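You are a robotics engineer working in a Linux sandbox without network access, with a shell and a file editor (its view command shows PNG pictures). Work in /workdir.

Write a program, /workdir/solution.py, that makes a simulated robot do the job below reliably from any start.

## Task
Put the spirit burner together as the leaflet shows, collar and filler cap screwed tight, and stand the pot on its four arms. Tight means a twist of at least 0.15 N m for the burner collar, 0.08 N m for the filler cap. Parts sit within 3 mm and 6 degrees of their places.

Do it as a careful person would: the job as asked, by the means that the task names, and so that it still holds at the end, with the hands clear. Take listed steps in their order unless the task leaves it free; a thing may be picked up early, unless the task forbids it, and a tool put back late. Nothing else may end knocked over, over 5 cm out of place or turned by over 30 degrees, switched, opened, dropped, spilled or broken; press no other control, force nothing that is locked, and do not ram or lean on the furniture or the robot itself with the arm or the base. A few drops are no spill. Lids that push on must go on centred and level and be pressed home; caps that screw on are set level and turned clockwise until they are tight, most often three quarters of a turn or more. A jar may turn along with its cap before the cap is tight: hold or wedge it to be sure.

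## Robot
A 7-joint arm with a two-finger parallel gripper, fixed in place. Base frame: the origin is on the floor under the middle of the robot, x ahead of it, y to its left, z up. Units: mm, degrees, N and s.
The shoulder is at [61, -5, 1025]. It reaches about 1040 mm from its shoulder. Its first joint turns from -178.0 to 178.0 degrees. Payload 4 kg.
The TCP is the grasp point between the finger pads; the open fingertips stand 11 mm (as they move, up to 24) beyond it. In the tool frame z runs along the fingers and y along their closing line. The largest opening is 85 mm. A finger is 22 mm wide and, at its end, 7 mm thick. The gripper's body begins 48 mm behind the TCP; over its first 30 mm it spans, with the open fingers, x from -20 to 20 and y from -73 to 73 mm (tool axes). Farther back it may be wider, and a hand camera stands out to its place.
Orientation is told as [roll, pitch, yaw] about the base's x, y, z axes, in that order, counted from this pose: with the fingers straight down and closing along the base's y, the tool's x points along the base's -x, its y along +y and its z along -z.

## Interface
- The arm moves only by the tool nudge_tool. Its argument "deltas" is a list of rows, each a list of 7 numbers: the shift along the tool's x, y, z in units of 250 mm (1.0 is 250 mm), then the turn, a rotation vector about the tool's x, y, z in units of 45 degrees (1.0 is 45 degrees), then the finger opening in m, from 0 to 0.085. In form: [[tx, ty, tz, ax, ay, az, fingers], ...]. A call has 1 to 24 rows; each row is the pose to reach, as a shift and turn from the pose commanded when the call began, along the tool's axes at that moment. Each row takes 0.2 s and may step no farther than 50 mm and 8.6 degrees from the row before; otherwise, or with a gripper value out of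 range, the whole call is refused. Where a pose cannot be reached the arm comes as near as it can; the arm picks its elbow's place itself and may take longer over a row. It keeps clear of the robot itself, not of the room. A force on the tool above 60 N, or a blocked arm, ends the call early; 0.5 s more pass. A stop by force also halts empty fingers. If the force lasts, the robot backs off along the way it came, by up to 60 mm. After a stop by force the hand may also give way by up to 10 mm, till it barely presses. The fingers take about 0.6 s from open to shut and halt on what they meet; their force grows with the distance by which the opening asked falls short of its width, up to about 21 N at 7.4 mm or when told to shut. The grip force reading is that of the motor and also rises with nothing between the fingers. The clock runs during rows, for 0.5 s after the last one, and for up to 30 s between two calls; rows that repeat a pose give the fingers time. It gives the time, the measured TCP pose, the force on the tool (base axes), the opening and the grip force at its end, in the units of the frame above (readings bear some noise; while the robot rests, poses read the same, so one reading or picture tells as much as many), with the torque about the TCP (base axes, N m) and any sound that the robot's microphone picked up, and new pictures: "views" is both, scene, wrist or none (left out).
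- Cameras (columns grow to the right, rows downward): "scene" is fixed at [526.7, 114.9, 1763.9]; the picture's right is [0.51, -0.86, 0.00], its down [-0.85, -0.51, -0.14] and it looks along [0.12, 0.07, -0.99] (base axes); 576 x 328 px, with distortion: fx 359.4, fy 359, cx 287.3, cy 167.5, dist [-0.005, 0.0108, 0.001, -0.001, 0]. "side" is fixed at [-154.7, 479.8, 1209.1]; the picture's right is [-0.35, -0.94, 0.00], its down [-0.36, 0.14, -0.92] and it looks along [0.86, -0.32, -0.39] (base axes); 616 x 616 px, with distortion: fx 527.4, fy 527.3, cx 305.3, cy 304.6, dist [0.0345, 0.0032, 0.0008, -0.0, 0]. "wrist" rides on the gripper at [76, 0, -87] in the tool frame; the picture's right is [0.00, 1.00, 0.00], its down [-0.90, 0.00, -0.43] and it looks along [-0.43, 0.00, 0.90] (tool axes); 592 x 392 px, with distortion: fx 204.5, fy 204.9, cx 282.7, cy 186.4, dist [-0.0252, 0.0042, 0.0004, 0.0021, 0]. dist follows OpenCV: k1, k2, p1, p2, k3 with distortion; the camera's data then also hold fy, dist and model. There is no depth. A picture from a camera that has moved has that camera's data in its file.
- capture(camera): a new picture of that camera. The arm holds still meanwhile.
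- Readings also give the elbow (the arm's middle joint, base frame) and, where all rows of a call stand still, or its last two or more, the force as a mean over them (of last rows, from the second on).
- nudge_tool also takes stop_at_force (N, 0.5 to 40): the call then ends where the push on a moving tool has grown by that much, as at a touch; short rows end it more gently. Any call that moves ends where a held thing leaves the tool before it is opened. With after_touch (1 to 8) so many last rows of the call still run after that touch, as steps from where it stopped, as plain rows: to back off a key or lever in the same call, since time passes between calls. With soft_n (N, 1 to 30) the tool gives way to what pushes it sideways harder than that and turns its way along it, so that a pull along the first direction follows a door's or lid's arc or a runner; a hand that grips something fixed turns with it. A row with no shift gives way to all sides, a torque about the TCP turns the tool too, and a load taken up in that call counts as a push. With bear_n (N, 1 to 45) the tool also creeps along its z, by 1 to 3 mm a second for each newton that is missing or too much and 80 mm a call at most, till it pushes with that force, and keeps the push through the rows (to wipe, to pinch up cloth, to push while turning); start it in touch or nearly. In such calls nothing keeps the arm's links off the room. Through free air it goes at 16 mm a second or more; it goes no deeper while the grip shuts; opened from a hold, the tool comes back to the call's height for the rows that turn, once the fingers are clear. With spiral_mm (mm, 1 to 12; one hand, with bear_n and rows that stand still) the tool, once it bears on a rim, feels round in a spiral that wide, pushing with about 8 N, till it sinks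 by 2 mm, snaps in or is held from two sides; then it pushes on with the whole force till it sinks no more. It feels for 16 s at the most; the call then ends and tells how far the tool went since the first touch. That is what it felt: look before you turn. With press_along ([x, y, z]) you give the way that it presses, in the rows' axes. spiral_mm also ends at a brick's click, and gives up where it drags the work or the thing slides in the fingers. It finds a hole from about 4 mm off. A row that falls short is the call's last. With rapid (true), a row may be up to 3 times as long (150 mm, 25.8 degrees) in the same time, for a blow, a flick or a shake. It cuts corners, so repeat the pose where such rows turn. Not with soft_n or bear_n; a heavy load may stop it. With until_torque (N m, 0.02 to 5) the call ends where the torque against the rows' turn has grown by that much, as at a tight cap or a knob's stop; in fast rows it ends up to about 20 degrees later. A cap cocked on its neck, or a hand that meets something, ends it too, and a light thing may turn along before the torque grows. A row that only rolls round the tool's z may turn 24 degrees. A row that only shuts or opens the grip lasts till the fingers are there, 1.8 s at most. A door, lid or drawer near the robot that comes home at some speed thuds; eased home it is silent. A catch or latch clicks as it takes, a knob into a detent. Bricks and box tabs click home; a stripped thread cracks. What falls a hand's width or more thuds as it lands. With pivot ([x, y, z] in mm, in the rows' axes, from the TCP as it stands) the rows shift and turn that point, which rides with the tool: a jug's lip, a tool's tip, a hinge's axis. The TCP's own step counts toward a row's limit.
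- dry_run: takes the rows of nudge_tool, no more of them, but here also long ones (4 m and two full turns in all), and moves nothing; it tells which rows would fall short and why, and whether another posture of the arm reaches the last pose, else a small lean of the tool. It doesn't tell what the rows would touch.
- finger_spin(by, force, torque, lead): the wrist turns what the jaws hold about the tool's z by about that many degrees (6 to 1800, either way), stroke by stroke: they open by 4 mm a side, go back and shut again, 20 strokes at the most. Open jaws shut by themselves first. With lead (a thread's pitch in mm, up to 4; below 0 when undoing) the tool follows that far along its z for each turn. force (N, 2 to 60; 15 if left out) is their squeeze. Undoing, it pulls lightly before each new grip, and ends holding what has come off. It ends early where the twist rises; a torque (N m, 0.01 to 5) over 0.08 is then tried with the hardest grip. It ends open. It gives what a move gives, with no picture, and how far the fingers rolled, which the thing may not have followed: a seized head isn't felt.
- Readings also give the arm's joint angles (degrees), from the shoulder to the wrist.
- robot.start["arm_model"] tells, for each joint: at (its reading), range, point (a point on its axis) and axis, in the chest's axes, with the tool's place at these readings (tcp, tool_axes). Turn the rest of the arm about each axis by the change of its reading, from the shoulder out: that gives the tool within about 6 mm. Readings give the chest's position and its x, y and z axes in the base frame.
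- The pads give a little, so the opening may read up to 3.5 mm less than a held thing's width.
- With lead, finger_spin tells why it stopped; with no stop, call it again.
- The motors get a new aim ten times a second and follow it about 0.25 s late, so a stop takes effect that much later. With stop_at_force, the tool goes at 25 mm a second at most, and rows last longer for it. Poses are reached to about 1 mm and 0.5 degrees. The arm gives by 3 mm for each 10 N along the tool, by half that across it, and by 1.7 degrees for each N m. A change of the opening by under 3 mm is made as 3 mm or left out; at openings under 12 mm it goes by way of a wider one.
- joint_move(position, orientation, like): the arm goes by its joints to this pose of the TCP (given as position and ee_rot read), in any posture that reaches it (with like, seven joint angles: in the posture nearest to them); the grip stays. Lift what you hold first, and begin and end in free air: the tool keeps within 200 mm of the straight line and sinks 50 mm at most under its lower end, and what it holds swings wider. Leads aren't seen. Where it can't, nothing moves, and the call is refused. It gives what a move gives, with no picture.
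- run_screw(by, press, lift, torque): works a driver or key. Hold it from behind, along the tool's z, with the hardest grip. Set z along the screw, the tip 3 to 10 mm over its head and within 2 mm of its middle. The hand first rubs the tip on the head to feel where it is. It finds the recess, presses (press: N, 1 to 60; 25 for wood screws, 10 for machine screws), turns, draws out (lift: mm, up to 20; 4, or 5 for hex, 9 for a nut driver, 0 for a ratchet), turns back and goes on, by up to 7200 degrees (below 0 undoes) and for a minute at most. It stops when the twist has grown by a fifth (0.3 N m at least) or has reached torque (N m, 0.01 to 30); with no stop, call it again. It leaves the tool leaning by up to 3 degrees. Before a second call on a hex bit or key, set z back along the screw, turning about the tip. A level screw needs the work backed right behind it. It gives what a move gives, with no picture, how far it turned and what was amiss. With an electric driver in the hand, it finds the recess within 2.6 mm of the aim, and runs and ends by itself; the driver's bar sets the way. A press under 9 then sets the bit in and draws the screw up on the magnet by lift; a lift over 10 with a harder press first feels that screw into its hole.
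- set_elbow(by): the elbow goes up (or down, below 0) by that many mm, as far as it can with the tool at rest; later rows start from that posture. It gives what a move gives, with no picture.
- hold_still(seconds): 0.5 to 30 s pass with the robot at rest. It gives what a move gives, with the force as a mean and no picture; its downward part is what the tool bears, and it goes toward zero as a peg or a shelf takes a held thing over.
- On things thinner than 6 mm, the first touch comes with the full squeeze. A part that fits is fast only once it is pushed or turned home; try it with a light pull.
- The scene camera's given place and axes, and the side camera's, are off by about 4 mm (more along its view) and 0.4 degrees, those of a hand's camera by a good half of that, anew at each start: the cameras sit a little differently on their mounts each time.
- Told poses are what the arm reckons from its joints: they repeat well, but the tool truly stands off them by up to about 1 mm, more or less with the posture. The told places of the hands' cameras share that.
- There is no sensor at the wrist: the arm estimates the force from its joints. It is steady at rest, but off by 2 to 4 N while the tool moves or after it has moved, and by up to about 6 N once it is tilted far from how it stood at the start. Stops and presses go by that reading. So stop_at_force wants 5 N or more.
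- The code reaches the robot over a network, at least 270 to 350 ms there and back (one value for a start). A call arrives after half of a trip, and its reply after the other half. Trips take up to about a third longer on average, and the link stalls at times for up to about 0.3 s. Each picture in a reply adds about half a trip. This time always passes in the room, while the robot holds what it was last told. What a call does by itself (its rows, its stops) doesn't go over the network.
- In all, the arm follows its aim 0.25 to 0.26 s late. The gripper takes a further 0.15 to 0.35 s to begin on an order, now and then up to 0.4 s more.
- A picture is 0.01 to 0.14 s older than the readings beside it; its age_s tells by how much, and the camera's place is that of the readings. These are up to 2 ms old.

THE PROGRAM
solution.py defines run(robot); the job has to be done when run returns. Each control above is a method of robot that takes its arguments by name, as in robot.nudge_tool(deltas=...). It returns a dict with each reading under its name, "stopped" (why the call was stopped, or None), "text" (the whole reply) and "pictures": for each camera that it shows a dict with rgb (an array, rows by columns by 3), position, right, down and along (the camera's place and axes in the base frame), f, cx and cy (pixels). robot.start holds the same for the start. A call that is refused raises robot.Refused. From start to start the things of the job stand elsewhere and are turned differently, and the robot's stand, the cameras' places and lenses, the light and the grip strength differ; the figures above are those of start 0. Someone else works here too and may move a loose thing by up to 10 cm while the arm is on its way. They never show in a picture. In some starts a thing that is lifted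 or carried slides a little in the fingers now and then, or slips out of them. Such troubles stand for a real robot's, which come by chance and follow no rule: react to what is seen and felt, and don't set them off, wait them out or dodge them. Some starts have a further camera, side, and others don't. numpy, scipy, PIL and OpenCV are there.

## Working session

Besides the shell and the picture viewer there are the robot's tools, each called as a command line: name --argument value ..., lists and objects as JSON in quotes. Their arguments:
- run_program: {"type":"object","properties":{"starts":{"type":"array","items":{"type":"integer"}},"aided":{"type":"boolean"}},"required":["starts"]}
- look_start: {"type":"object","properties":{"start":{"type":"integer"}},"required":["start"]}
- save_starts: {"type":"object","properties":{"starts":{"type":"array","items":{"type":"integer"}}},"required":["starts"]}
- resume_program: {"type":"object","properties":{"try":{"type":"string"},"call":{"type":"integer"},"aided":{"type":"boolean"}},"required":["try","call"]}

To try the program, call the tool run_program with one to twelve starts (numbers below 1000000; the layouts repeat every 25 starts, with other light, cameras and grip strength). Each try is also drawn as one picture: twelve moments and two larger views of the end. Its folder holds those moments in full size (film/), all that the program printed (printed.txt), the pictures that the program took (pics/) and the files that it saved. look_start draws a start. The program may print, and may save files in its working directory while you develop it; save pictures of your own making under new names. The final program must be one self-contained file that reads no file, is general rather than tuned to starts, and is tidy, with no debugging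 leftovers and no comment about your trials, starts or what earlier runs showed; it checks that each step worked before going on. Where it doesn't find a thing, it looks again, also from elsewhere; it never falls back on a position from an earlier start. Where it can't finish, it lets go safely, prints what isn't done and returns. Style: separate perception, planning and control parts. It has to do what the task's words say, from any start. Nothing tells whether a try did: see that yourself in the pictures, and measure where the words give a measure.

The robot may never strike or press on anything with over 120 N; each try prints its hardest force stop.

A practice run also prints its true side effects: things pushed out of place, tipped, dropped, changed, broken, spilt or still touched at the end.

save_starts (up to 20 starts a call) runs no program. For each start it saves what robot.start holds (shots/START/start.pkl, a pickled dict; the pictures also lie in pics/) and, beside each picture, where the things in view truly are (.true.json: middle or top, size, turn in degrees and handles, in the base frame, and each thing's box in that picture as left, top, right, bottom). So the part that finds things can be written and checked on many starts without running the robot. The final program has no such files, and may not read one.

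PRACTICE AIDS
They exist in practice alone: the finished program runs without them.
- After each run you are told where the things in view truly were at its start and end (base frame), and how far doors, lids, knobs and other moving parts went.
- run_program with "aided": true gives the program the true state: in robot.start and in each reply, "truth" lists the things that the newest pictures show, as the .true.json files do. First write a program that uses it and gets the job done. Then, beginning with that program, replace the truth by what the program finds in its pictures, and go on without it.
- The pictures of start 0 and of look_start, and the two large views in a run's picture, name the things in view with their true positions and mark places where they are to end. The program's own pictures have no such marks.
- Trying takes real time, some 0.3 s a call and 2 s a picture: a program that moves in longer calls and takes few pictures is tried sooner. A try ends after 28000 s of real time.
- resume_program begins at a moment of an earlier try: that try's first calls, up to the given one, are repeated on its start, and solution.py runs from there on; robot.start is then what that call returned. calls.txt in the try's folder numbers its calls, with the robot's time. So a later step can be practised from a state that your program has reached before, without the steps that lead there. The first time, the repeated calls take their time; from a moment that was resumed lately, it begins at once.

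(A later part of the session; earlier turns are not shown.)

```bash
cd /workdir && cat src/1_geometry.py src/2_catalogue.py
```

```text
"""Puts the spirit burner together and stands the pot on it.

Parts: geometry, catalogue (what the things look like), perception, planning, control and the job.
Units are mm, degrees, N and N m; places are in the robot's base frame unless said otherwise.
"""
import collections
import functools
import itertools
from dataclasses import dataclass, field

import cv2
import numpy as np
from scipy.spatial.transform import Rotation

# ======================================================================================
# Geometry
# ======================================================================================

X, Y, Z = np.eye(3)


def turn(vector):
    """The rotation matrix of a rotation vector."""
    return cv2.Rodrigues(np.radians(np.asarray(vector, float)))[0]


def turn_vector(matrix):
    return Rotation.from_matrix(matrix).as_rotvec(degrees=True)


def turn_between(a, b):
    """The rotation vector of the shortest turn from direction a to direction b."""
    axis = np.cross(a, b)
    if norm(axis) < 1e-9:
        return np.zeros(3) if a @ b > 0 else 180 * unit(np.cross(a, X if abs(a[0]) < 0.9 else Y))
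    return unit(axis) * angle_between(a, b)


def angle_between(a, b):
    return np.degrees(np.arctan2(norm(np.cross(a, b)), a @ b))


def norm(vectors):
    return np.linalg.norm(vectors, axis=-1)


def unit(vectors):
    return vectors / np.maximum(norm(vectors), 1e-12)[..., None]


def wrap(angle):
    return (angle + 180) % 360 - 180


def bearing(vector):
    return np.degrees(np.arctan2(vector[1], vector[0]))


def direction(angle):
    return np.array([np.cos(np.radians(angle)), np.sin(np.radians(angle)), 0])


def at_height(point, z):
    return np.array([point[0], point[1], z], float)


class Pose:
    """A rigid placement: position p and rotation matrix R."""

    def __init__(self, p=(0, 0, 0), R=np.eye(3)):
        self.p = np.array(p, float)
        self.R = R

    def __matmul__(self, other):
        return Pose(self.p + self.R @ other.p, self.R @ other.R)

    def inverse(self):
        return Pose(-self.p @ self.R, self.R.T)

    def shifted(self, shift):
        return Pose(self.p + shift, self.R)

    def turned(self, vector, centre):
        matrix = turn(vector)
        return Pose(centre + matrix @ (self.p - centre), matrix @ self.R)

    def to_outer(self, points):
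        return np.asarray(points) @ self.R.T + self.p

    def to_inner(self, points):
        return (np.asarray(points) - self.p) @ self.R

    @property
    def axis(self):
        return self.R[:, 2]

    @property
    def yaw(self):
        return bearing(self.R[:, 0])

    @property
    def tilt(self):
        return angle_between(self.axis, Z)


def upright(p, yaw=0):
    return Pose(p, turn(Z * yaw))


def along(start, end, spacing):
    """Evenly spread points between two ends."""
    count = int(np.clip(norm(end - start) / spacing, 2, 60))
    return start + (np.arange(count)[:, None] + 0.5) / count * (end - start)


class Lathe:
    """A turned solid. The (radius, height) profile runs up its outside and down its bore."""

    def __init__(self, profile, smooth=(), pose=Pose()):
        self.pose = pose
        profile = np.array(profile, float)
        walls = np.c_[profile[:-1], profile[1:]]
        level = walls[:, 1] == walls[:, 3]
        self.flats, self.walls = walls[level], walls[~level]
        self.outer_walls = self.walls[self.walls[:, 3] > self.walls[:, 1]]
        points, tangents, corners = [], [], []
        for index, (r, z) in enumerate(profile):
            angles = np.linspace(0, 2 * np.pi, int(np.clip(3 * r, 24, 140)), endpoint=False)
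            circle = np.c_[np.cos(angles), np.sin(angles), 0 * angles]
            corners.append(circle * r + Z * z)
            if r > 0 and index not in smooth:
                points.append(corners[-1])
                tangents.append(np.cross(Z, circle))
        self.rims = np.vstack(points), np.vstack(tangents)
        self.corners = np.vstack(corners)

    def edges(self, eye):
        """Points and tangents of the rims, and of the outline as seen from the eye."""
        points, tangents = [self.rims[0]], [self.rims[1]]
        for r0, z0, r1, z1 in self.outer_walls:
            cosine = (r0 + (r1 - r0) / (z1 - z0) * (eye[2] - z0)) / max(norm(eye[:2]), 1e-6)
            if z1 - z0 > 2.5 and abs(cosine) < 1:
                for side in (-1, 1):
                    out = direction(bearing(eye) + side * np.degrees(np.arccos(cosine)))
                    start, end = out * r0 + Z * z0, out * r1 + Z * z1
                    points.append(along(start, end, 1.5))
                    tangents.append(np.tile(unit(end - start), (len(points[-1]), 1)))
        return np.vstack(points), np.vstack(tangents)

    def depth(self, eye, rays):
        """How far each ray runs before it meets the solid."""
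        dx, dy, dz = rays.T[:, :, None]
        with np.errstate(all="ignore"):
            r0, z0, r1, _ = self.flats.T
            t = (z0 - eye[2]) / dz
            r = np.hypot(eye[0] + t * dx, eye[1] + t * dy)
            hits = [np.where(((r - r0) * (r - r1) <= 0) & (t > 0), t, np.inf)]
            r0, z0, r1, z1 = self.walls.T
            slope = (r1 - r0) / (z1 - z0)
            radius = r0 + slope * (eye[2] - z0)
            a = dx ** 2 + dy ** 2 - (slope * dz) ** 2
            b = eye[0] * dx + eye[1] * dy - radius * slope * dz
            root = np.sqrt(b * b - a * (eye[:2] @ eye[:2] - radius ** 2) - 1e-4)
            for t in ((-b - root) / a, (-b + root) / a):
                z = eye[2] + t * dz
                hits.append(np.where(((z - z0) * (z - z1) <= 0) & (t > 0), t, np.inf))
        return np.hstack(hits).min(1)

    def distance(self, points):
        """Signed distance to the solid, its bore counting as filled."""
        r, z = norm(points[:, :2])[:, None], points[:, 2:]
        r0, z0, r1, z1 = self.outer_walls.T
        out = r - r0 - (r1 - r0) * np.clip((z - z0) / (z1 - z0), 0, 1)
        beyond = np.maximum(z0 - z, z - z1)
        return np.where((out > 0) & (beyond > 0), np.hypot(out, beyond), np.maximum(out, beyond)).min(1)


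class Prism:
    """A convex (x, z) outline drawn out along y. One that is not solid is a mere drawing."""

    def __init__(self, outline, half_width, pose=Pose(), solid=True):
        self.pose, self.solid = pose, solid
        outline = cv2.convexHull(np.array(outline, np.float32))[:, 0].astype(float)
        ring = np.insert(outline, 1, 0, axis=1)
        sides = np.roll(ring, -1, 0) - ring
        normals = unit(np.cross(Y, sides))
        self.normals = np.vstack([normals, Y, -Y])
        self.offsets = np.r_[(normals * ring).sum(1), half_width, half_width]
        half = Y * half_width
        self.corners = np.vstack([ring - half, ring + half])
        self.lines = [line for a, b in zip(ring, ring + sides)
                      for line in ((a - half, b - half), (a + half, b + half), (a - half, a + half))]

    def rims(self):
        points = [along(start, end, 2) for start, end in self.lines]
        return np.vstack(points), np.vstack([np.tile(unit(p[1] - p[0]), (len(p), 1)) for p in points])

    def edges(self, eye):
        return self.rims

    def depth(self, eye, rays):
        slopes = rays @ self.normals.T
        with np.errstate(all="ignore"):
            t = (self.offsets - 0.02 - self.normals @ eye) / slopes
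        enter = np.where(slopes < 0, t, -np.inf).max(1)
        leave = np.where(slopes >= 0, t, np.inf).min(1)
        return np.where(self.solid & (enter < leave) & (enter > 0), enter, np.inf)

    def distance(self, points):
        return (points @ self.normals.T - self.offsets).max(1)


def block(x0, x1, half_width, z0, z1, pose=Pose(), solid=True):
    return Prism([(x0, z0), (x1, z0), (x1, z1), (x0, z1)], half_width, pose, solid)


class Shape:
    """Some solids that together make one thing."""

    def __init__(self, *solids):
        self.solids = solids
        self.corners = np.vstack([s.pose.to_outer(s.corners) for s in solids])
        self.middle = (self.corners.min(0) + self.corners.max(0)) / 2
        self.radius = norm(self.corners - self.middle).max()
        self.heart = (solids[0].corners.min(0) + solids[0].corners.max(0)) / 2

    def edges(self, eye):
        found = [(s.pose, *s.edges(s.pose.to_inner(eye))) for s in self.solids]
        return (np.vstack([pose.to_outer(points) for pose, points, _ in found]),
                np.vstack([tangents @ pose.R.T for pose, _, tangents in found]))

    def depth(self, eye, rays):
        return np.min([s.depth(s.pose.to_inner(eye), rays @ s.pose.R) for s in self.solids], axis=0)

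    def distance(self, points):
        return np.min([s.distance(s.pose.to_inner(points)) for s in self.solids], axis=0)


@dataclass(eq=False)
class Body:
    """A shape at a pose."""
    shape: Shape
    pose: Pose

    @property
    def middle(self):
        return self.pose.to_outer(self.shape.middle)

    @property
    def corners(self):
        return self.pose.to_outer(self.shape.corners)

    def hides(self, eye, points):
        """Which of the points lie behind this body as seen from the eye."""
        eye, points = self.pose.to_inner(eye), self.pose.to_inner(points)
        lengths, rays = norm(points - eye), unit(points - eye)
        hidden = norm(np.cross(rays, self.shape.middle - eye)) < self.shape.radius
        if hidden.any():
            hidden[hidden] = self.shape.depth(eye, rays[hidden]) < lengths[hidden] - 0.4
        return hidden

    def gap(self, points, limit):
        """The least distance from the points to this body, up to a limit."""
        near = points[norm(points - self.middle) < self.shape.radius + limit]
        return min(limit, self.shape.distance(self.pose.to_inner(near)).min()) if len(near) else limit


# ======================================================================================
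# Catalogue: the things of the job and the robot's hand. Each thing's origin is at its foot.
# ======================================================================================

PEG = np.array([44.0, 0, 0])
FILLER = np.array([0, -44.0, 0])
SOCKET_BEARINGS = (45, 135, 225, 315)
SOCKET_RADIUS = 67.45
BOARD_HALF = np.array([270.0, 150.0])
BOARD_THICKNESS = 12.0
TANK_RADIUS = 82.3
THREAD_LEAD = 1.5
THREAD_DEPTH = 4.4

TANK = Shape(
    Lathe([(TANK_RADIUS, 0), (TANK_RADIUS, 7), (55.1, 2), (55.1, 32), (26.2, 32), (24, 36.6), (10, 36.6),
           (10, 48), (7.5, 48), (7.5, 10), (0, 10)], smooth=(0, 9)),
    Lathe([(6, 32), (6, 43.5), (3.4, 43.5), (0, 43.5)], pose=Pose(FILLER)),
    Lathe([(6.6, 32), (6.6, 41), (5.1, 46), (0, 46)], smooth=(1,), pose=Pose(PEG)),
    *[block(57.7, 77, 5.4, 2, 36, upright((0, 0, 0), b)) for b in SOCKET_BEARINGS],
    *[block(59.7, 75.2, 3.6, 10, 36, upright((0, 0, 0), b), solid=False) for b in SOCKET_BEARINGS])
WICK = Shape(Lathe([(0, 0), (6, 0), (6, 42), (5.3, 42), (5.3, 49), (4.3, 50), (0, 50)], smooth=(4,)))
SEAL = Shape(Lathe([(6.5, 0), (10.5, 0), (10.5, 4), (6.5, 4), (6.5, 0)], smooth=(4,)))
COLLAR = Shape(Lathe([(11, 0), (16, 0), (16, 18), (6.4, 18), (6.4, 14), (11, 14), (11, 0)], smooth=(5, 6)))
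CROWN = Shape(Lathe([(6.4, 0), (13.3, 0), (13.3, 13), (6.4, 9), (6.4, 0)], smooth=(4,)))
CAP = Shape(Lathe([(6.5, 0), (10.5, 0), (10.5, 19.6), (0, 19.6)]))
GUARD = Shape(Lathe([(0, 0), (29.2, 0), (29.2, 38), (26.5, 38), (26.5, 0.1), (0, 0.1)], smooth=(4,)))
SNUFFER = Shape(Lathe([(8.5, 0), (10.2, 0), (10.2, 18), (3.5, 27), (3.5, 30), (6.6, 30), (6.6, 38), (5.5, 40),
                       (0, 40)], smooth=(3, 4, 6)))
POT_ARM = Shape(block(-6, 6, 2, 0, 64.5), Prism([(-6, 64.5), (6, 64.5), (46, 70), (46, 76), (-6, 76)], 2))
POT = Shape(
    Lathe([(0, 0), (28.5, 0), (31, 10), (23.3, 45), (27.3, 68), (25.8, 68), (22.3, 45), (28, 2), (0, 2)],
          smooth=(2, 3, 6, 7)),
    Lathe([(2.3, 0), (2.3, 21), (5.5, 21), (5.5, 84), (0, 84)], smooth=(0,), pose=Pose((24, 0, 51), turn(Y * 71))))
WICK_BLOCK = Shape(block(-18, 18, 18, 0, 20))
RACK = Shape(block(-72, 72, 22, 0, 25))
BOARD = Shape(block(-BOARD_HALF[0], BOARD_HALF[0], BOARD_HALF[1], -BOARD_THICKNESS, 0))


def likely(*margins):
    return np.clip(0.5 + np.min(margins, axis=0) / 0.15, 0, 1)


# How well a pixel fits a colour, from its redness r, yellowness y and brightness v: logarithms, 0 for the board.
COLOURS = {
    "red": lambda r, y, v: likely(r - 0.42, 0.25 * r + 0.1 - y),
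    "copper": lambda r, y, v: likely(r - 0.35 * y - 0.2, y - 0.25 * r - 0.06),
    "brass": lambda r, y, v: likely(y - r - 0.28, r + 0.1),
    "wood": lambda r, y, v: likely(r - 0.1, 0.42 - r, y - 0.15, 0.28 + r - y),
    "grey": lambda r, y, v: likely(0.12 - abs(r), 0.15 - abs(y), v + 0.6, 0.35 - v),
    "dark": lambda r, y, v: likely(0.17 - abs(r), 0.22 - abs(y), (-0.36 - v) / 2),
    "steel": lambda r, y, v: likely(0.17 - abs(r), 0.25 - abs(y), (abs(v) - 0.25) / 2),
}


def attitudes(*tilts, about=Y):
    """Rotations that tilt a thing and then turn it round the vertical, from pairs of a tilt and a count."""
    return [turn(Z * 360 * k / count) @ turn(about * tilt) for tilt, count in tilts for k in range(count)]


ANY_TILT = attitudes((0, 1), (30, 8), (60, 12), (92, 16), (120, 12), (150, 8), (180, 1))


@dataclass(eq=False)
class Hold:
    """A way to grip a part: the pads press on a line through a centre, from any of some closing directions."""
    closings: list
    line: np.ndarray
    centre: np.ndarray
    length: float
    width: float
    depth: float


def by_side(low, high, tips, width, closings=range(0, 360, 15)):
    """A hold on the side between two heights, best with the fingertips at a third."""
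    middle = (low + high) / 2
    return Hold([direction(c) for c in closings], Z, Z * middle, high - low, width, middle - tips)


def by_ends(height, diameter):
    return Hold([Z, -Z], -X, Z * height / 2, diameter, height, diameter / 4)


@dataclass(eq=False)
class Thing:
    """A loose thing. A part has a seat in the tank's frame and is let down to it from the height entry."""
    name: str
    shape: Shape
    colour: str
    holds: tuple = ()
    seat: Pose = None
    entry: float = 0
    torque: float = 0
    keyed: bool = False
    reversible: bool = False
    tipping: float = 0
    attitudes: list = field(default_factory=lambda: ANY_TILT)


TUBE = Thing("wick tube", WICK, "steel", (by_side(22, 42, 35.5, 12),), Pose(Z * 14), 48, tipping=14)
ARMS = [Thing(f"pot arm {number}", POT_ARM, "dark",
              (by_side(52, 76, 54, 4, (90, 270)), by_side(38, 58, 40, 12, (0, 180))),
              upright(direction(socket) * SOCKET_RADIUS + Z * 3, socket + 180), 36, keyed=True,
              attitudes=attitudes((90, 24), (-90, 24), about=X))
        for number, socket in enumerate(SOCKET_BEARINGS, 1)]
PARTS = [
    TUBE,
    Thing("fibre seal", SEAL, "red", (by_side(0, 4, 0.8, 21),), Pose(Z * 48), 64, reversible=True, tipping=79),
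    Thing("burner collar", COLLAR, "brass", (by_side(0, 18, 7, 31.5), by_ends(18, 32)), Pose(Z * 38), 64,
          torque=0.24, tipping=60),
    Thing("flame crown", CROWN, "dark", (by_side(0, 13, 3, 27), by_ends(13, 26)), Pose(Z * 56), 64, tipping=60),
    Thing("filler cap", CAP, "red", (by_side(0, 19.6, 8, 21), by_ends(19.6, 21)), Pose(FILLER + Z * 32.6), 44,
          torque=0.14, tipping=46),
    Thing("wind guard", GUARD, "steel", (by_side(10, 38, 24, 58), by_ends(38, 58)), Pose(Z * 32), 70,
          reversible=True, tipping=55),
    Thing("copper snuffer", SNUFFER, "copper", (by_side(0, 18, 8, 21), by_ends(40, 12)), Pose(PEG + Z * 32), 47,
          tipping=30),
    *ARMS,
    Thing("pot", POT, "copper", (by_side(30, 66, 30, 55),), Pose(Z * 79), 82, keyed=True, tipping=40,
          attitudes=attitudes((0, 24)) + attitudes((90, 18), (-90, 18), about=X)),
]
# Each holder with the parts that it may hold, and its slots.
HOLDERS = {
    Thing("arm rack", RACK, "wood", keyed=True, attitudes=attitudes((0, 36))[:18]):
        (ARMS, [[upright((x, 0, 3), yaw) for yaw in (90, -90)] for x in (-57, -19, 19, 57)]),
    Thing("wick block", WICK_BLOCK, "wood", keyed=True, attitudes=attitudes((0, 24))[:6]):
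        ([TUBE], [[Pose(Z * 5)]]),
}

FULL_OPENING = 85.0
PAD_HALF_WIDTH = 11.2
PAD_LENGTH = 38.0
UPPER_ARM, FOREARM, WRIST_LENGTH = 420.8, 314.4, 309.5
SHOULDER = np.array([60.0, 0, 1025])
CAMERA_MOUNT = Pose((75.7, 0, -87), turn(Y * -25.53) @ turn(Z * 90))
FINGER_FRAMES = [upright((0, 0, 0), side) for side in (90, -90)]
HAND_BODY = (
    block(35, 80, 46, -172, -143), block(-55, -30, 17, -127, -88),
    Prism([(66, -88), (88, -78), (98, -103), (76, -115), (35, -128), (35, -118)], 14),
    Lathe([(0, -355), *[(46, z) for z in range(-355, -190, 20)], (42, -170), (38, -140), (38, -110), (0, -110)]))


def tip_reach(opening):
    """How far the fingertips stand beyond the TCP."""
    return np.interp(opening, (0, 12, 21, 32, 45, 60, 72, 85), (24, 24, 23.8, 23.1, 21.5, 18.6, 15.3, 10.5))


def pads(opening):
    tip, slack = tip_reach(opening), min(1, opening / 65)
    return [block(opening / 2 + slack, opening / 2 + 7.2, PAD_HALF_WIDTH, tip - PAD_LENGTH, tip, frame)
            for frame in FINGER_FRAMES]


@functools.lru_cache(maxsize=None)
def fingers(opening):
    """The pads, the links that carry them and the palm."""
    tip, y = tip_reach(opening), opening / 2
    links = [([(y + 7, tip - 4), (y + 12, tip - 7), (y + 14, tip - 36), (y + 7, tip - 38)], 8),
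             ([(y + 2, tip - 39), (y + 14, tip - 32), (y + 32, tip - 46), (69, -66), (69, -96), (y + 2, tip - 50)], 14),
             ([(y + 2, tip - 40), (y + 12, tip - 37), (y + 15, tip - 46), (19, -82), (6, -74)], 20)]
    return Shape(*pads(opening), *[Prism(*link, frame) for link in links for frame in FINGER_FRAMES],
                 block(-34, 34, 42, -105, -64))
```

```bash
cd /workdir && cat src/3_views.py
```

```text
# ======================================================================================
# Perception: pictures, and fitting shapes to their edges
# ======================================================================================

BOARD_GREY = 128
FIXED = 1e-3
SLIDING = (20, 20, FIXED, FIXED, FIXED, FIXED)
STANDING = (20, 20, FIXED, FIXED, FIXED, 20)
LEVEL = (20, 20, 20, FIXED, FIXED, 20)
STOWED = (3, 3, 0.3, 1.5, 1.5, 1.5)
FREE = (20, 20, 20, 30, 30, 30)


class Mount:
    """Where the hand's camera sits on the tool, and the gains that make the board read a mid grey."""

    def __init__(self):
        self.pose = CAMERA_MOUNT
        self.gains = np.ones(3)


class View:
    """A picture with its camera: a fixed one, or the hand's if the tool's pose is given."""

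    def __init__(self, picture, mount=None, tool=None, opening=None):
        self.rgb = np.asarray(picture["rgb"])[..., :3]
        self.focal = np.array([picture["f"], picture.get("fy", picture["f"])])
        self.centre = np.array([picture["cx"], picture["cy"]])
        self.distortion = np.array(picture.get("dist", np.zeros(5)), float)
        self.tool, self.opening, self.mount = tool, opening, mount or Mount()
        if tool is None:
            axes = np.transpose([picture["right"], picture["down"], picture["along"]])
            self.mount.pose = Pose(picture["position"], Rotation.from_matrix(axes).as_matrix())
        self.hand = [] if tool is None else [Body(fingers(round(opening)), tool)]

    @property
    def camera(self):
        return self.mount.pose if self.tool is None else self.tool @ self.mount.pose

    def raw(self):
        return self.rgb.astype(np.float32)

    def colours(self, pixels):
        """The balanced colours at an array of pixels."""
        grid = pixels.reshape(len(pixels), -1, 2).astype(np.float32)
        found = cv2.remap(self.raw, grid, None, cv2.INTER_CUBIC, borderMode=cv2.BORDER_REPLICATE)
        return found.reshape(*pixels.shape[:-1], 3) * self.mount.gains

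    def likeness(self, colour, pixels):
        """How well the picture fits a colour at an array of pixels."""
        logs = np.log((np.maximum(self.colours(pixels), 0) + 8) / (BOARD_GREY + 8))
        return COLOURS[colour](logs[..., 0] - logs[..., 1], logs[..., 1] - logs[..., 2], logs.max(-1))

    def uncovered(self, bodies, pixels):
        """1 at the pixels that are in the picture and show neither the hand nor one of the bodies, else 0."""
        mask = np.ones(self.rgb.shape[:2], np.uint8)
        for body in (*self.hand, *bodies):
            for solid in body.shape.solids:
                outline = cv2.convexHull(self.project((body.pose @ solid.pose).to_outer(solid.corners)).astype(np.int32))
                cv2.fillConvexPoly(mask, outline, 0)
        return cv2.remap(cv2.erode(mask, None), pixels.astype(np.float32), None, cv2.INTER_NEAREST)

    def project(self, points):
        seen = self.camera.to_inner(points)
        x, y = np.clip(seen[..., :2] / np.maximum(seen[..., 2:], 1e-3), -3, 3).T
        k1, k2, p1, p2, k3 = self.distortion
        r = x * x + y * y
        radial = 1 + r * (k1 + r * (k2 + r * k3))
        bent = np.array([x * radial + 2 * p1 * x * y + p2 * (r + 2 * x * x),
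                         y * radial + 2 * p2 * x * y + p1 * (r + 2 * y * y)])
        return bent.T * self.focal + self.centre

    def rays(self, pixels):
        flat = ((np.asarray(pixels, float) - self.centre) / self.focal).reshape(-1, 1, 2)
        straight = cv2.undistortPoints(flat, np.eye(3), self.distortion)[:, 0]
        return unit(np.c_[straight, np.ones(len(straight))]) @ self.camera.R.T

    def on_level(self, pixels, z):
        """Where the pixels' rays meet the level z."""
        eye, rays = self.camera.p, self.rays(pixels)
        return eye + rays * ((z - eye[2]) / np.minimum(rays[:, 2], -0.05))[:, None]

    def contains(self, pixels, margin=4):
        return ((pixels > margin) & (pixels < np.array(self.rgb.shape[1::-1]) - 1 - margin)).all(-1)

    def scale(self, point):
        """Pixels for each mm at a point."""
        return self.focal[0] / max(self.camera.to_inner(point)[2], 1)


@dataclass
class Edges:
    """A body's visible edges in a view: points in its own frame, their pixels and the ways across them."""
    points: np.ndarray
    pixels: np.ndarray
    normals: np.ndarray


def visible_edges(view, body, others=()):
    eye = view.camera.p
    points, tangents = body.shape.edges(body.pose.to_inner(eye))
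    places = body.pose.to_outer(points)
    seen = view.contains(view.project(places))
    for blocker in (body, *view.hand, *others):
        seen[seen] = ~blocker.hides(eye, places[seen])
    pixels = view.project(places[seen])
    ways = unit(view.project(places[seen] + 0.1 * tangents[seen] @ body.pose.R.T) - pixels)
    return Edges(points[seen], pixels, np.c_[ways[:, 1], -ways[:, 0]])


def nearest_steps(view, edges, reach):
    """The offsets in pixels to the likeliest colour step across each edge point, and how clear that step is."""
    if not len(edges.pixels):
        return np.zeros(0), np.zeros(0)
    offsets = np.arange(-reach - 1.25, reach + 1.3, 0.5)
    across = edges.pixels[:, None] + offsets[:, None] * edges.normals[:, None]
    ways = edges.normals[:, None, ::-1] * (-1, 1)
    colours = sum(view.colours(across + k * ways) for k in (-1, 0, 1)) / 3
    steps = norm(colours[:, 3:] + colours[:, 2:-1] - colours[:, 1:-2] - colours[:, :-3]) / 2
    offsets = (offsets[3:] + offsets[:-3])[1:-1] / 2
    before, here, after = steps[:, :-2], steps[:, 1:-1], steps[:, 2:]
    likelihood = ((here >= before) & (here > after)) * np.sqrt(here) * np.exp(-(offsets / reach) ** 2 / 0.72)
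    best = np.arange(len(steps)), likelihood.argmax(1)
    fraction = (before - after)[best] / np.minimum((before - 2 * here + after)[best], -1e-6)
    return offsets[best[1]] + np.clip(fraction, -1, 1) / 4, (likelihood[best] > 0) * np.clip((here[best] - 4) / 16, 0, 1)


def edge_equations(view, body, edges, targets):
    """The misses in pixels, and how they change with the body's pose and with the camera's mount."""
    places, camera = body.pose.to_outer(edges.points), view.camera
    seen = camera.to_inner(places)
    sideways = edges.normals * view.focal / seen[:, 2:]
    pull = np.c_[sideways, -(sideways * seen[:, :2]).sum(1) / seen[:, 2]] @ camera.R.T
    by_body = np.c_[pull, np.radians(np.cross(places - body.middle, pull))]
    tool = np.eye(3) if view.tool is None else view.tool.R
    by_mount = -np.c_[pull @ tool, np.radians(np.cross(places - camera.p, pull)) @ tool]
    return ((view.project(places) - targets) * edges.normals).sum(1), by_body, by_mount


def fit(body, views, slack, reaches=(5, 4, 3, 2, 2), others=(), axes=np.eye(3), mount=None):
    """Moves a body till its edges lie on those in the views.

    slack tells how far it may well shift along and turn about the axes. With a mount, that is fitted too, and the
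    finger pads, whose place on the tool is known, help with it.
    """
    frame = np.kron(np.eye(2), axes)
    stiffness = np.diag(np.r_[slack, [3 if mount else FIXED] * 3, [0.3 if mount else FIXED] * 3] ** -2.0)
    moved = np.zeros(12)
    sightings = [(view, body) for view in views]
    if mount:
        sightings += [(view, Body(Shape(*pads(view.opening)), view.tool)) for view in views[-2:]]
    for reach in reaches:
        matches = []
        for view, seen in sightings:
            edges = visible_edges(view, seen, others)
            offsets, weights = nearest_steps(view, edges, reach)
            matches.append((view, seen, edges, edges.pixels + offsets[:, None] * edges.normals, weights))
        for _ in range(3):
            matrix, vector = stiffness.copy(), -stiffness @ moved
            for view, seen, edges, targets, weights in matches:
                misses, by_body, by_mount = edge_equations(view, seen, edges, targets)
                slopes = np.c_[by_body @ frame * (seen is body), by_mount]
                weighted = slopes.T * weights / (1 + (misses / max(0.4, reach / 4)) ** 2)
                matrix += weighted @ slopes
                vector -= weighted @ misses
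            step = np.linalg.solve(matrix, vector)
            moved += step
            body.pose = body.pose.turned(axes @ step[3:6], body.middle).shifted(axes @ step[:3])
            if mount:
                mount.pose = mount.pose.turned(step[9:], mount.pose.p).shifted(step[6:9])
    return body


def edges_shown(body, views, others=()):
    """For each visible edge point of a body, how well the views show it, from 0 to 1."""
    steps = [nearest_steps(view, visible_edges(view, body, others), 2) for view in views]
    return np.concatenate([weights * np.exp(-(offsets / 1.2) ** 2) for offsets, weights in steps])


def edge_support(body, views, others=()):
    """The share of a body's visible edges that the views show."""
    shown = edges_shown(body, views, others)
    return shown.sum() / max(len(shown), 30)
```

```bash
cd /workdir && cat src/4_finding.py
```

```text
# ======================================================================================
# Perception: finding things
# ======================================================================================


class Bench:
    """What is known of the workplace: the board, the tank, the loose things and the parts on the tank."""

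    def __init__(self):
        self.board = self.tank = None
        self.loose = {}
        self.stowed = set()
        self.seated = {}

    def things(self):
        return {**self.loose, **{part: Body(part.shape, self.tank.pose @ pose) for part, pose in self.seated.items()}}

    def bodies(self, without=None):
        return [self.tank, *[body for thing, body in self.things().items() if thing is not without]]

    def alike(self, thing):
        """The other bodies that have this thing's colour."""
        found = [body for other, body in self.things().items() if other is not thing and other.colour == thing.colour]
        return found + [self.tank] * (thing.colour in ("brass", "wood", "copper"))

    @property
    def level(self):
        return self.board.pose.p[2]

    def beyond(self, points):
        """How far the points lie outside the board's edge."""
        return (np.abs(self.board.pose.to_inner(points)[..., :2]) - BOARD_HALF).max(-1)

    def ground(self, points, margin=0):
        return self.level - BOARD_THICKNESS * (self.beyond(points) > margin)


def grid(half_x, half_y, cell):
    """Points of the plane z = 0, in rows along x."""
    x, y = np.meshgrid(*[np.arange(-(half // cell), half // cell + 1) * cell for half in (half_x, half_y)])
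    return np.dstack([x, y, 0 * x])


def overhead(views, colour, points, covers=()):
    """How well a grid of points fits a colour: the mean of the views, where near ones count most."""
    total, weight = 0, 1e-12
    for view in views:
        pixels = view.project(points)
        nearness = view.uncovered((), pixels) / norm(points - view.camera.p) ** 4
        total = total + nearness * view.likeness(colour, pixels) * view.uncovered(covers, pixels)
        weight = weight + nearness
    return (total / weight).astype(np.float32)


def ring_round(centre):
    """Points on the board just outside the tank."""
    return centre + (TANK_RADIUS + 14) * np.array([[direction(angle) for angle in range(0, 360, 4)]])


def spot_tank(view):
    """The tank's rough place: a round brass patch on plain grey, as far off as its size tells."""
    pixels = np.dstack(np.meshgrid(*map(np.arange, view.rgb.shape[1::-1])))
    brass = (view.likeness("brass", pixels) > 0.5).astype(np.uint8)
    brass = cv2.morphologyEx(cv2.morphologyEx(brass, cv2.MORPH_CLOSE, None), cv2.MORPH_OPEN, None)
    eye, best, found = view.camera.p, 0.55, None
    for contour in cv2.findContours(brass, cv2.RETR_EXTERNAL, cv2.CHAIN_APPROX_NONE)[0]:
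        if cv2.contourArea(contour) < 600 or not view.contains(contour, 1).all():
            continue
        outline = view.on_level(contour[:, 0], eye[2] - 100)[:, :2].astype(np.float32)
        centre, radius = cv2.minEnclosingCircle(outline)
        roundness = cv2.contourArea(cv2.convexHull(outline)) / (np.pi * radius ** 2)
        place = eye + (np.r_[centre, eye[2] - 100] - eye) * TANK_RADIUS / radius - Z * 6
        disc = place + grid(55, 55, 4)
        ring = np.log(view.colours(view.project(ring_round(place)))[0].clip(0) + 8)
        cast = np.median(ring, axis=0)
        plain = np.mean(np.ptp(ring - cast, axis=1) < 0.15) * (np.ptp(cast) < 0.45)
        score = roundness ** 2 * np.sqrt(plain * view.likeness("brass", view.project(disc)).mean())
        if score > best:
            best, found = score, place
    return found


def balance(view, place):
    """Sets the camera's gains by the board round the tank."""
    view.mount.gains = view.mount.gains * BOARD_GREY / np.median(view.colours(view.project(ring_round(place)))[0], axis=0)


def find_tank(place, views, mount=None):
    """The tank near a place: first its round body, then its sockets, then the peg and the filler neck."""
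    tank = Body(Shape(TANK.solids[0]), Pose(place))
    fit(tank, views, LEVEL if mount else SLIDING, (14, 12, 10, 8, 6, 5, 4), mount=mount)
    for yaws in (range(0, 90, 3), range(0, 360, 90)):
        tank = max((Body(TANK, upright(tank.pose.p, tank.pose.yaw + yaw)) for yaw in yaws),
                   key=lambda body: edge_support(body, views))
        fit(tank, views, LEVEL if mount else STANDING, (8, 6, 5, 4, 3, 2, 2), mount=mount)
    return tank


def find_board(views, tank):
    """The grey rectangle that the tank stands on."""
    cell = 5
    points = tank.pose.p + grid(500, 500, cell)
    grey = overhead(views, "grey", points)
    window, best = grid(350, 350, cell), []
    for yaw in range(0, 180, 2):
        outside = (np.abs(upright(-Z, yaw).to_inner(window)[..., :2]) - BOARD_HALF).max(-1)
        kernel = np.select([outside < -25, outside < 0, outside < 25], [0.2, 1, -1]).astype(np.float32)
        scores = cv2.matchTemplate(grey - 0.5, kernel, cv2.TM_CCORR)
        _, score, _, (column, row) = cv2.minMaxLoc(scores)
        best.append((score, upright(points[row + len(window) // 2, column + len(window) // 2], yaw)))
    return fit(Body(BOARD, max(best, key=lambda entry: entry[0])[1]), views, STANDING, (8, 6, 4, 3), [tank])


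def spots(thing, views, bench, count):
    """The places where the views show most of a thing's colour at its size, the likeliest first."""
    cell = 2
    points = bench.board.pose.to_outer(grid(*(BOARD_HALF + 90), cell))
    height = min(thing.shape.middle[2], 20)
    points[..., 2] = bench.ground(points) + height
    likeness = overhead(views, thing.colour, points, bench.alike(thing))
    if thing.colour == "wood":
        likeness *= bench.beyond(points) < -3
    size = 0.45 * min(thing.shape.radius, 65) / cell
    response = cv2.GaussianBlur(likeness, (0, 0), size) - 2 * cv2.GaussianBlur(likeness, (0, 0), 3 * size)
    response *= np.interp(bench.beyond(points), (25, 90), (1, 0.3))
    peaks = (response == cv2.dilate(response, np.ones((9, 9)))) & (response > 0.01)
    return points[peaks][np.argsort(-response[peaks])[:count]]


class Patch:
    """A square of one view round a place, for laying a thing's outline over its colour."""

    HALF = 20

    def __init__(self, view, thing, place, shifts, covers):
        self.eye = view.camera.p
        cell = thing.shape.radius / (self.HALF - 5)
        frame = Pose(place, turn(turn_between(Z, place - self.eye)))
        margin = int(norm(shifts).max() / cell) + 1
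        points = frame.to_outer(grid(self.HALF + margin, self.HALF + margin, 1) * cell)
        pixels = view.project(points)
        self.known = view.uncovered(covers, pixels).astype(np.float32)
        self.likeness = (view.likeness(thing.colour, pixels) * self.known).astype(np.float32)
        self.rays = unit(points[margin:-margin, margin:-margin] - self.eye)
        self.offsets = ((shifts @ frame.R)[None, :, :2] / cell + margin).astype(np.float32)

    def overlap(self, body):
        """For each shift of the body, what its outline shares with the colour, and what the two cover together."""
        depths = body.shape.depth(body.pose.to_inner(self.eye), self.rays.reshape(-1, 3) @ body.pose.R)
        inside = np.isfinite(depths).reshape(self.rays.shape[:2]).astype(np.float32)
        border = cv2.dilate(inside, None, iterations=5) - inside
        shared = cv2.matchTemplate(self.likeness, inside, cv2.TM_CCORR)
        seen = cv2.matchTemplate(0.2 + 0.8 * self.known, inside, cv2.TM_CCORR)
        joint = seen + cv2.matchTemplate(self.likeness, border, cv2.TM_CCORR)
        return np.array([cv2.remap(table, self.offsets, None, cv2.INTER_LINEAR)[0] for table in (shared, joint)])


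def sketches(thing, place, views, bench):
    """The thing in each of its attitudes, shifted to where it best covers its colour, with that share; best first."""
    step = 1.2 + thing.shape.radius / 15
    shifts = np.array(list(itertools.product(range(-6, 7), repeat=3))) * step
    patches = [Patch(view, thing, place, shifts, bench.alike(thing)) for view in views]
    found = []
    for attitude in thing.attitudes:
        body = Body(thing.shape, Pose(place - attitude @ thing.shape.heart, attitude))
        shared, joint = sum(patch.overlap(body) for patch in patches)
        sunk = bench.ground(place + shifts, -8) - body.corners[:, 2].min() - shifts[:, 2]
        shares = shared / joint - 0.03 * np.maximum(sunk - step, 0) - 0.002 * np.maximum(-sunk - BOARD_THICKNESS, 0)
        body.pose = body.pose.shifted(shifts[shares.argmax()])
        found.append((shares.max(), body))
    return sorted(found, key=lambda entry: -entry[0])


def recognise(thing, place, views, bench):
    """The thing near a place as it lies there, with how well its colour and its edges agree with the views."""
    others = [bench.board, *bench.bodies(thing)]
    ranked = sketches(thing, place, views, bench)
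    finalists = ranked[:8] + [entry for entry in ranked[8:] if entry[1].pose.tilt % 180 < 1 and not thing.keyed]
    results = []
    for share, body in finalists:
        fit(body, views, LEVEL if thing in HOLDERS else FREE, (6, 4, 3, 2), others)
        results.append((share, body, edges_shown(body, views, others)))
    count = max(len(shown) for _, _, shown in results) + 1
    share, body, _ = max(results, key=lambda entry: entry[0] + 2 * (entry[2] - 0.45).sum() / count)
    settle(thing, body, views, bench)
    return body, share, edge_support(body, views, others)


def settle(thing, body, views, bench):
    """Refines a body's pose. One that is nearly level and nearly on the ground is taken to stand there."""
    others = [bench.board, *bench.bodies(thing)]
    fit(body, views, FREE, (3, 2, 2), others)
    if thing.reversible and body.pose.tilt > 90:
        body.pose = body.pose.turned(body.pose.R[:, 0] * 180, body.middle)
    if not thing.keyed:
        body.pose = Pose(body.pose.p, turn(Z * bearing(body.pose.axis)) @ turn(Y * body.pose.tilt))
    level = [axis for axis in (Z, -Z) if angle_between(body.pose.axis, axis) < 10]
    if level:
        standing = Body(body.shape, body.pose.turned(turn_between(body.pose.axis, level[0]), body.middle))
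        floating = standing.corners[:, 2].min() - bench.ground(body.middle)
        if abs(floating) < 4:
            body.pose = standing.pose.shifted(-Z * floating)
            fit(body, views, STANDING if thing.keyed else SLIDING, (3, 2, 2), others)


def nearest_views(views, place, count=4):
    """The views that show a place from nearest."""
    seeing = [view for view in views if view.uncovered((), view.project(place + grid(20, 20, 20))).all()]
    return sorted(seeing, key=lambda view: norm(view.camera.p - place))[:count]


def search(thing, views, bench, rejected=()):
    """The body that is likeliest to be this thing anywhere on or by the board, or None."""
    best, found = 0.6, None
    for place in spots(thing, views, bench, 6):
        near = nearest_views(views, place)
        if len(near) < 2 or any(norm(place - other) < 15 for other in rejected):
            continue
        body, share, support = recognise(thing, place, near, bench)
        score = share + support - max(0, bench.beyond(body.middle) - 30) / 200
        if score > best and not any(other.gap(body.middle[None], 0) < -2 for other in bench.bodies(thing)):
            best, found = score, body
        if best > 1.3:
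            break
    return found


def occupant(part, holder, slot, views, bench):
    """The part as it stands in a holder's slot, or None if the slot is empty."""
    near = nearest_views(views, holder.pose.to_outer(slot[0].p), 5)
    others = bench.bodies(part)
    bodies = [fit(Body(part.shape, holder.pose @ pose), near, STOWED, (3, 2, 2), others) for pose in slot]
    body = max(bodies, key=lambda body: edge_support(body, near, others))
    return body if near and edge_support(body, near, others) > 0.3 else None


def take_stock(views, bench, rejected):
    """Finds the holders and all parts that are not yet on the tank."""
    bench.loose, bench.stowed = {}, set()
    for thing, (parts, slots) in HOLDERS.items():
        holder = search(thing, views, bench)
        if holder is None:
            continue
        bench.loose[thing] = holder
        wanted = [part for part in parts if part not in bench.seated]
        for slot in slots:
            body = occupant(wanted[0], holder, slot, views, bench) if wanted else None
            if body is not None:
                bench.stowed.add(wanted[0])
                bench.loose[wanted.pop(0)] = body
    for part in sorted(PARTS, key=lambda part: (part is TUBE or part in ARMS, -part.shape.radius)):
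        if part not in bench.seated and part not in bench.loose:
            body = search(part, views, bench, rejected[part])
            if body is not None:
                bench.loose[part] = body


def in_hand(grip, view):
    """A gripped part's pose in the tool's frame as one view shows it, and how well it shows."""
    body = fit(Body(grip.part.shape, view.tool @ grip.held), [view], (3, 0.5, 3, 1, 5, FIXED), axes=view.tool.R)
    return view.tool.inverse() @ body.pose, edge_support(body, [view])
```

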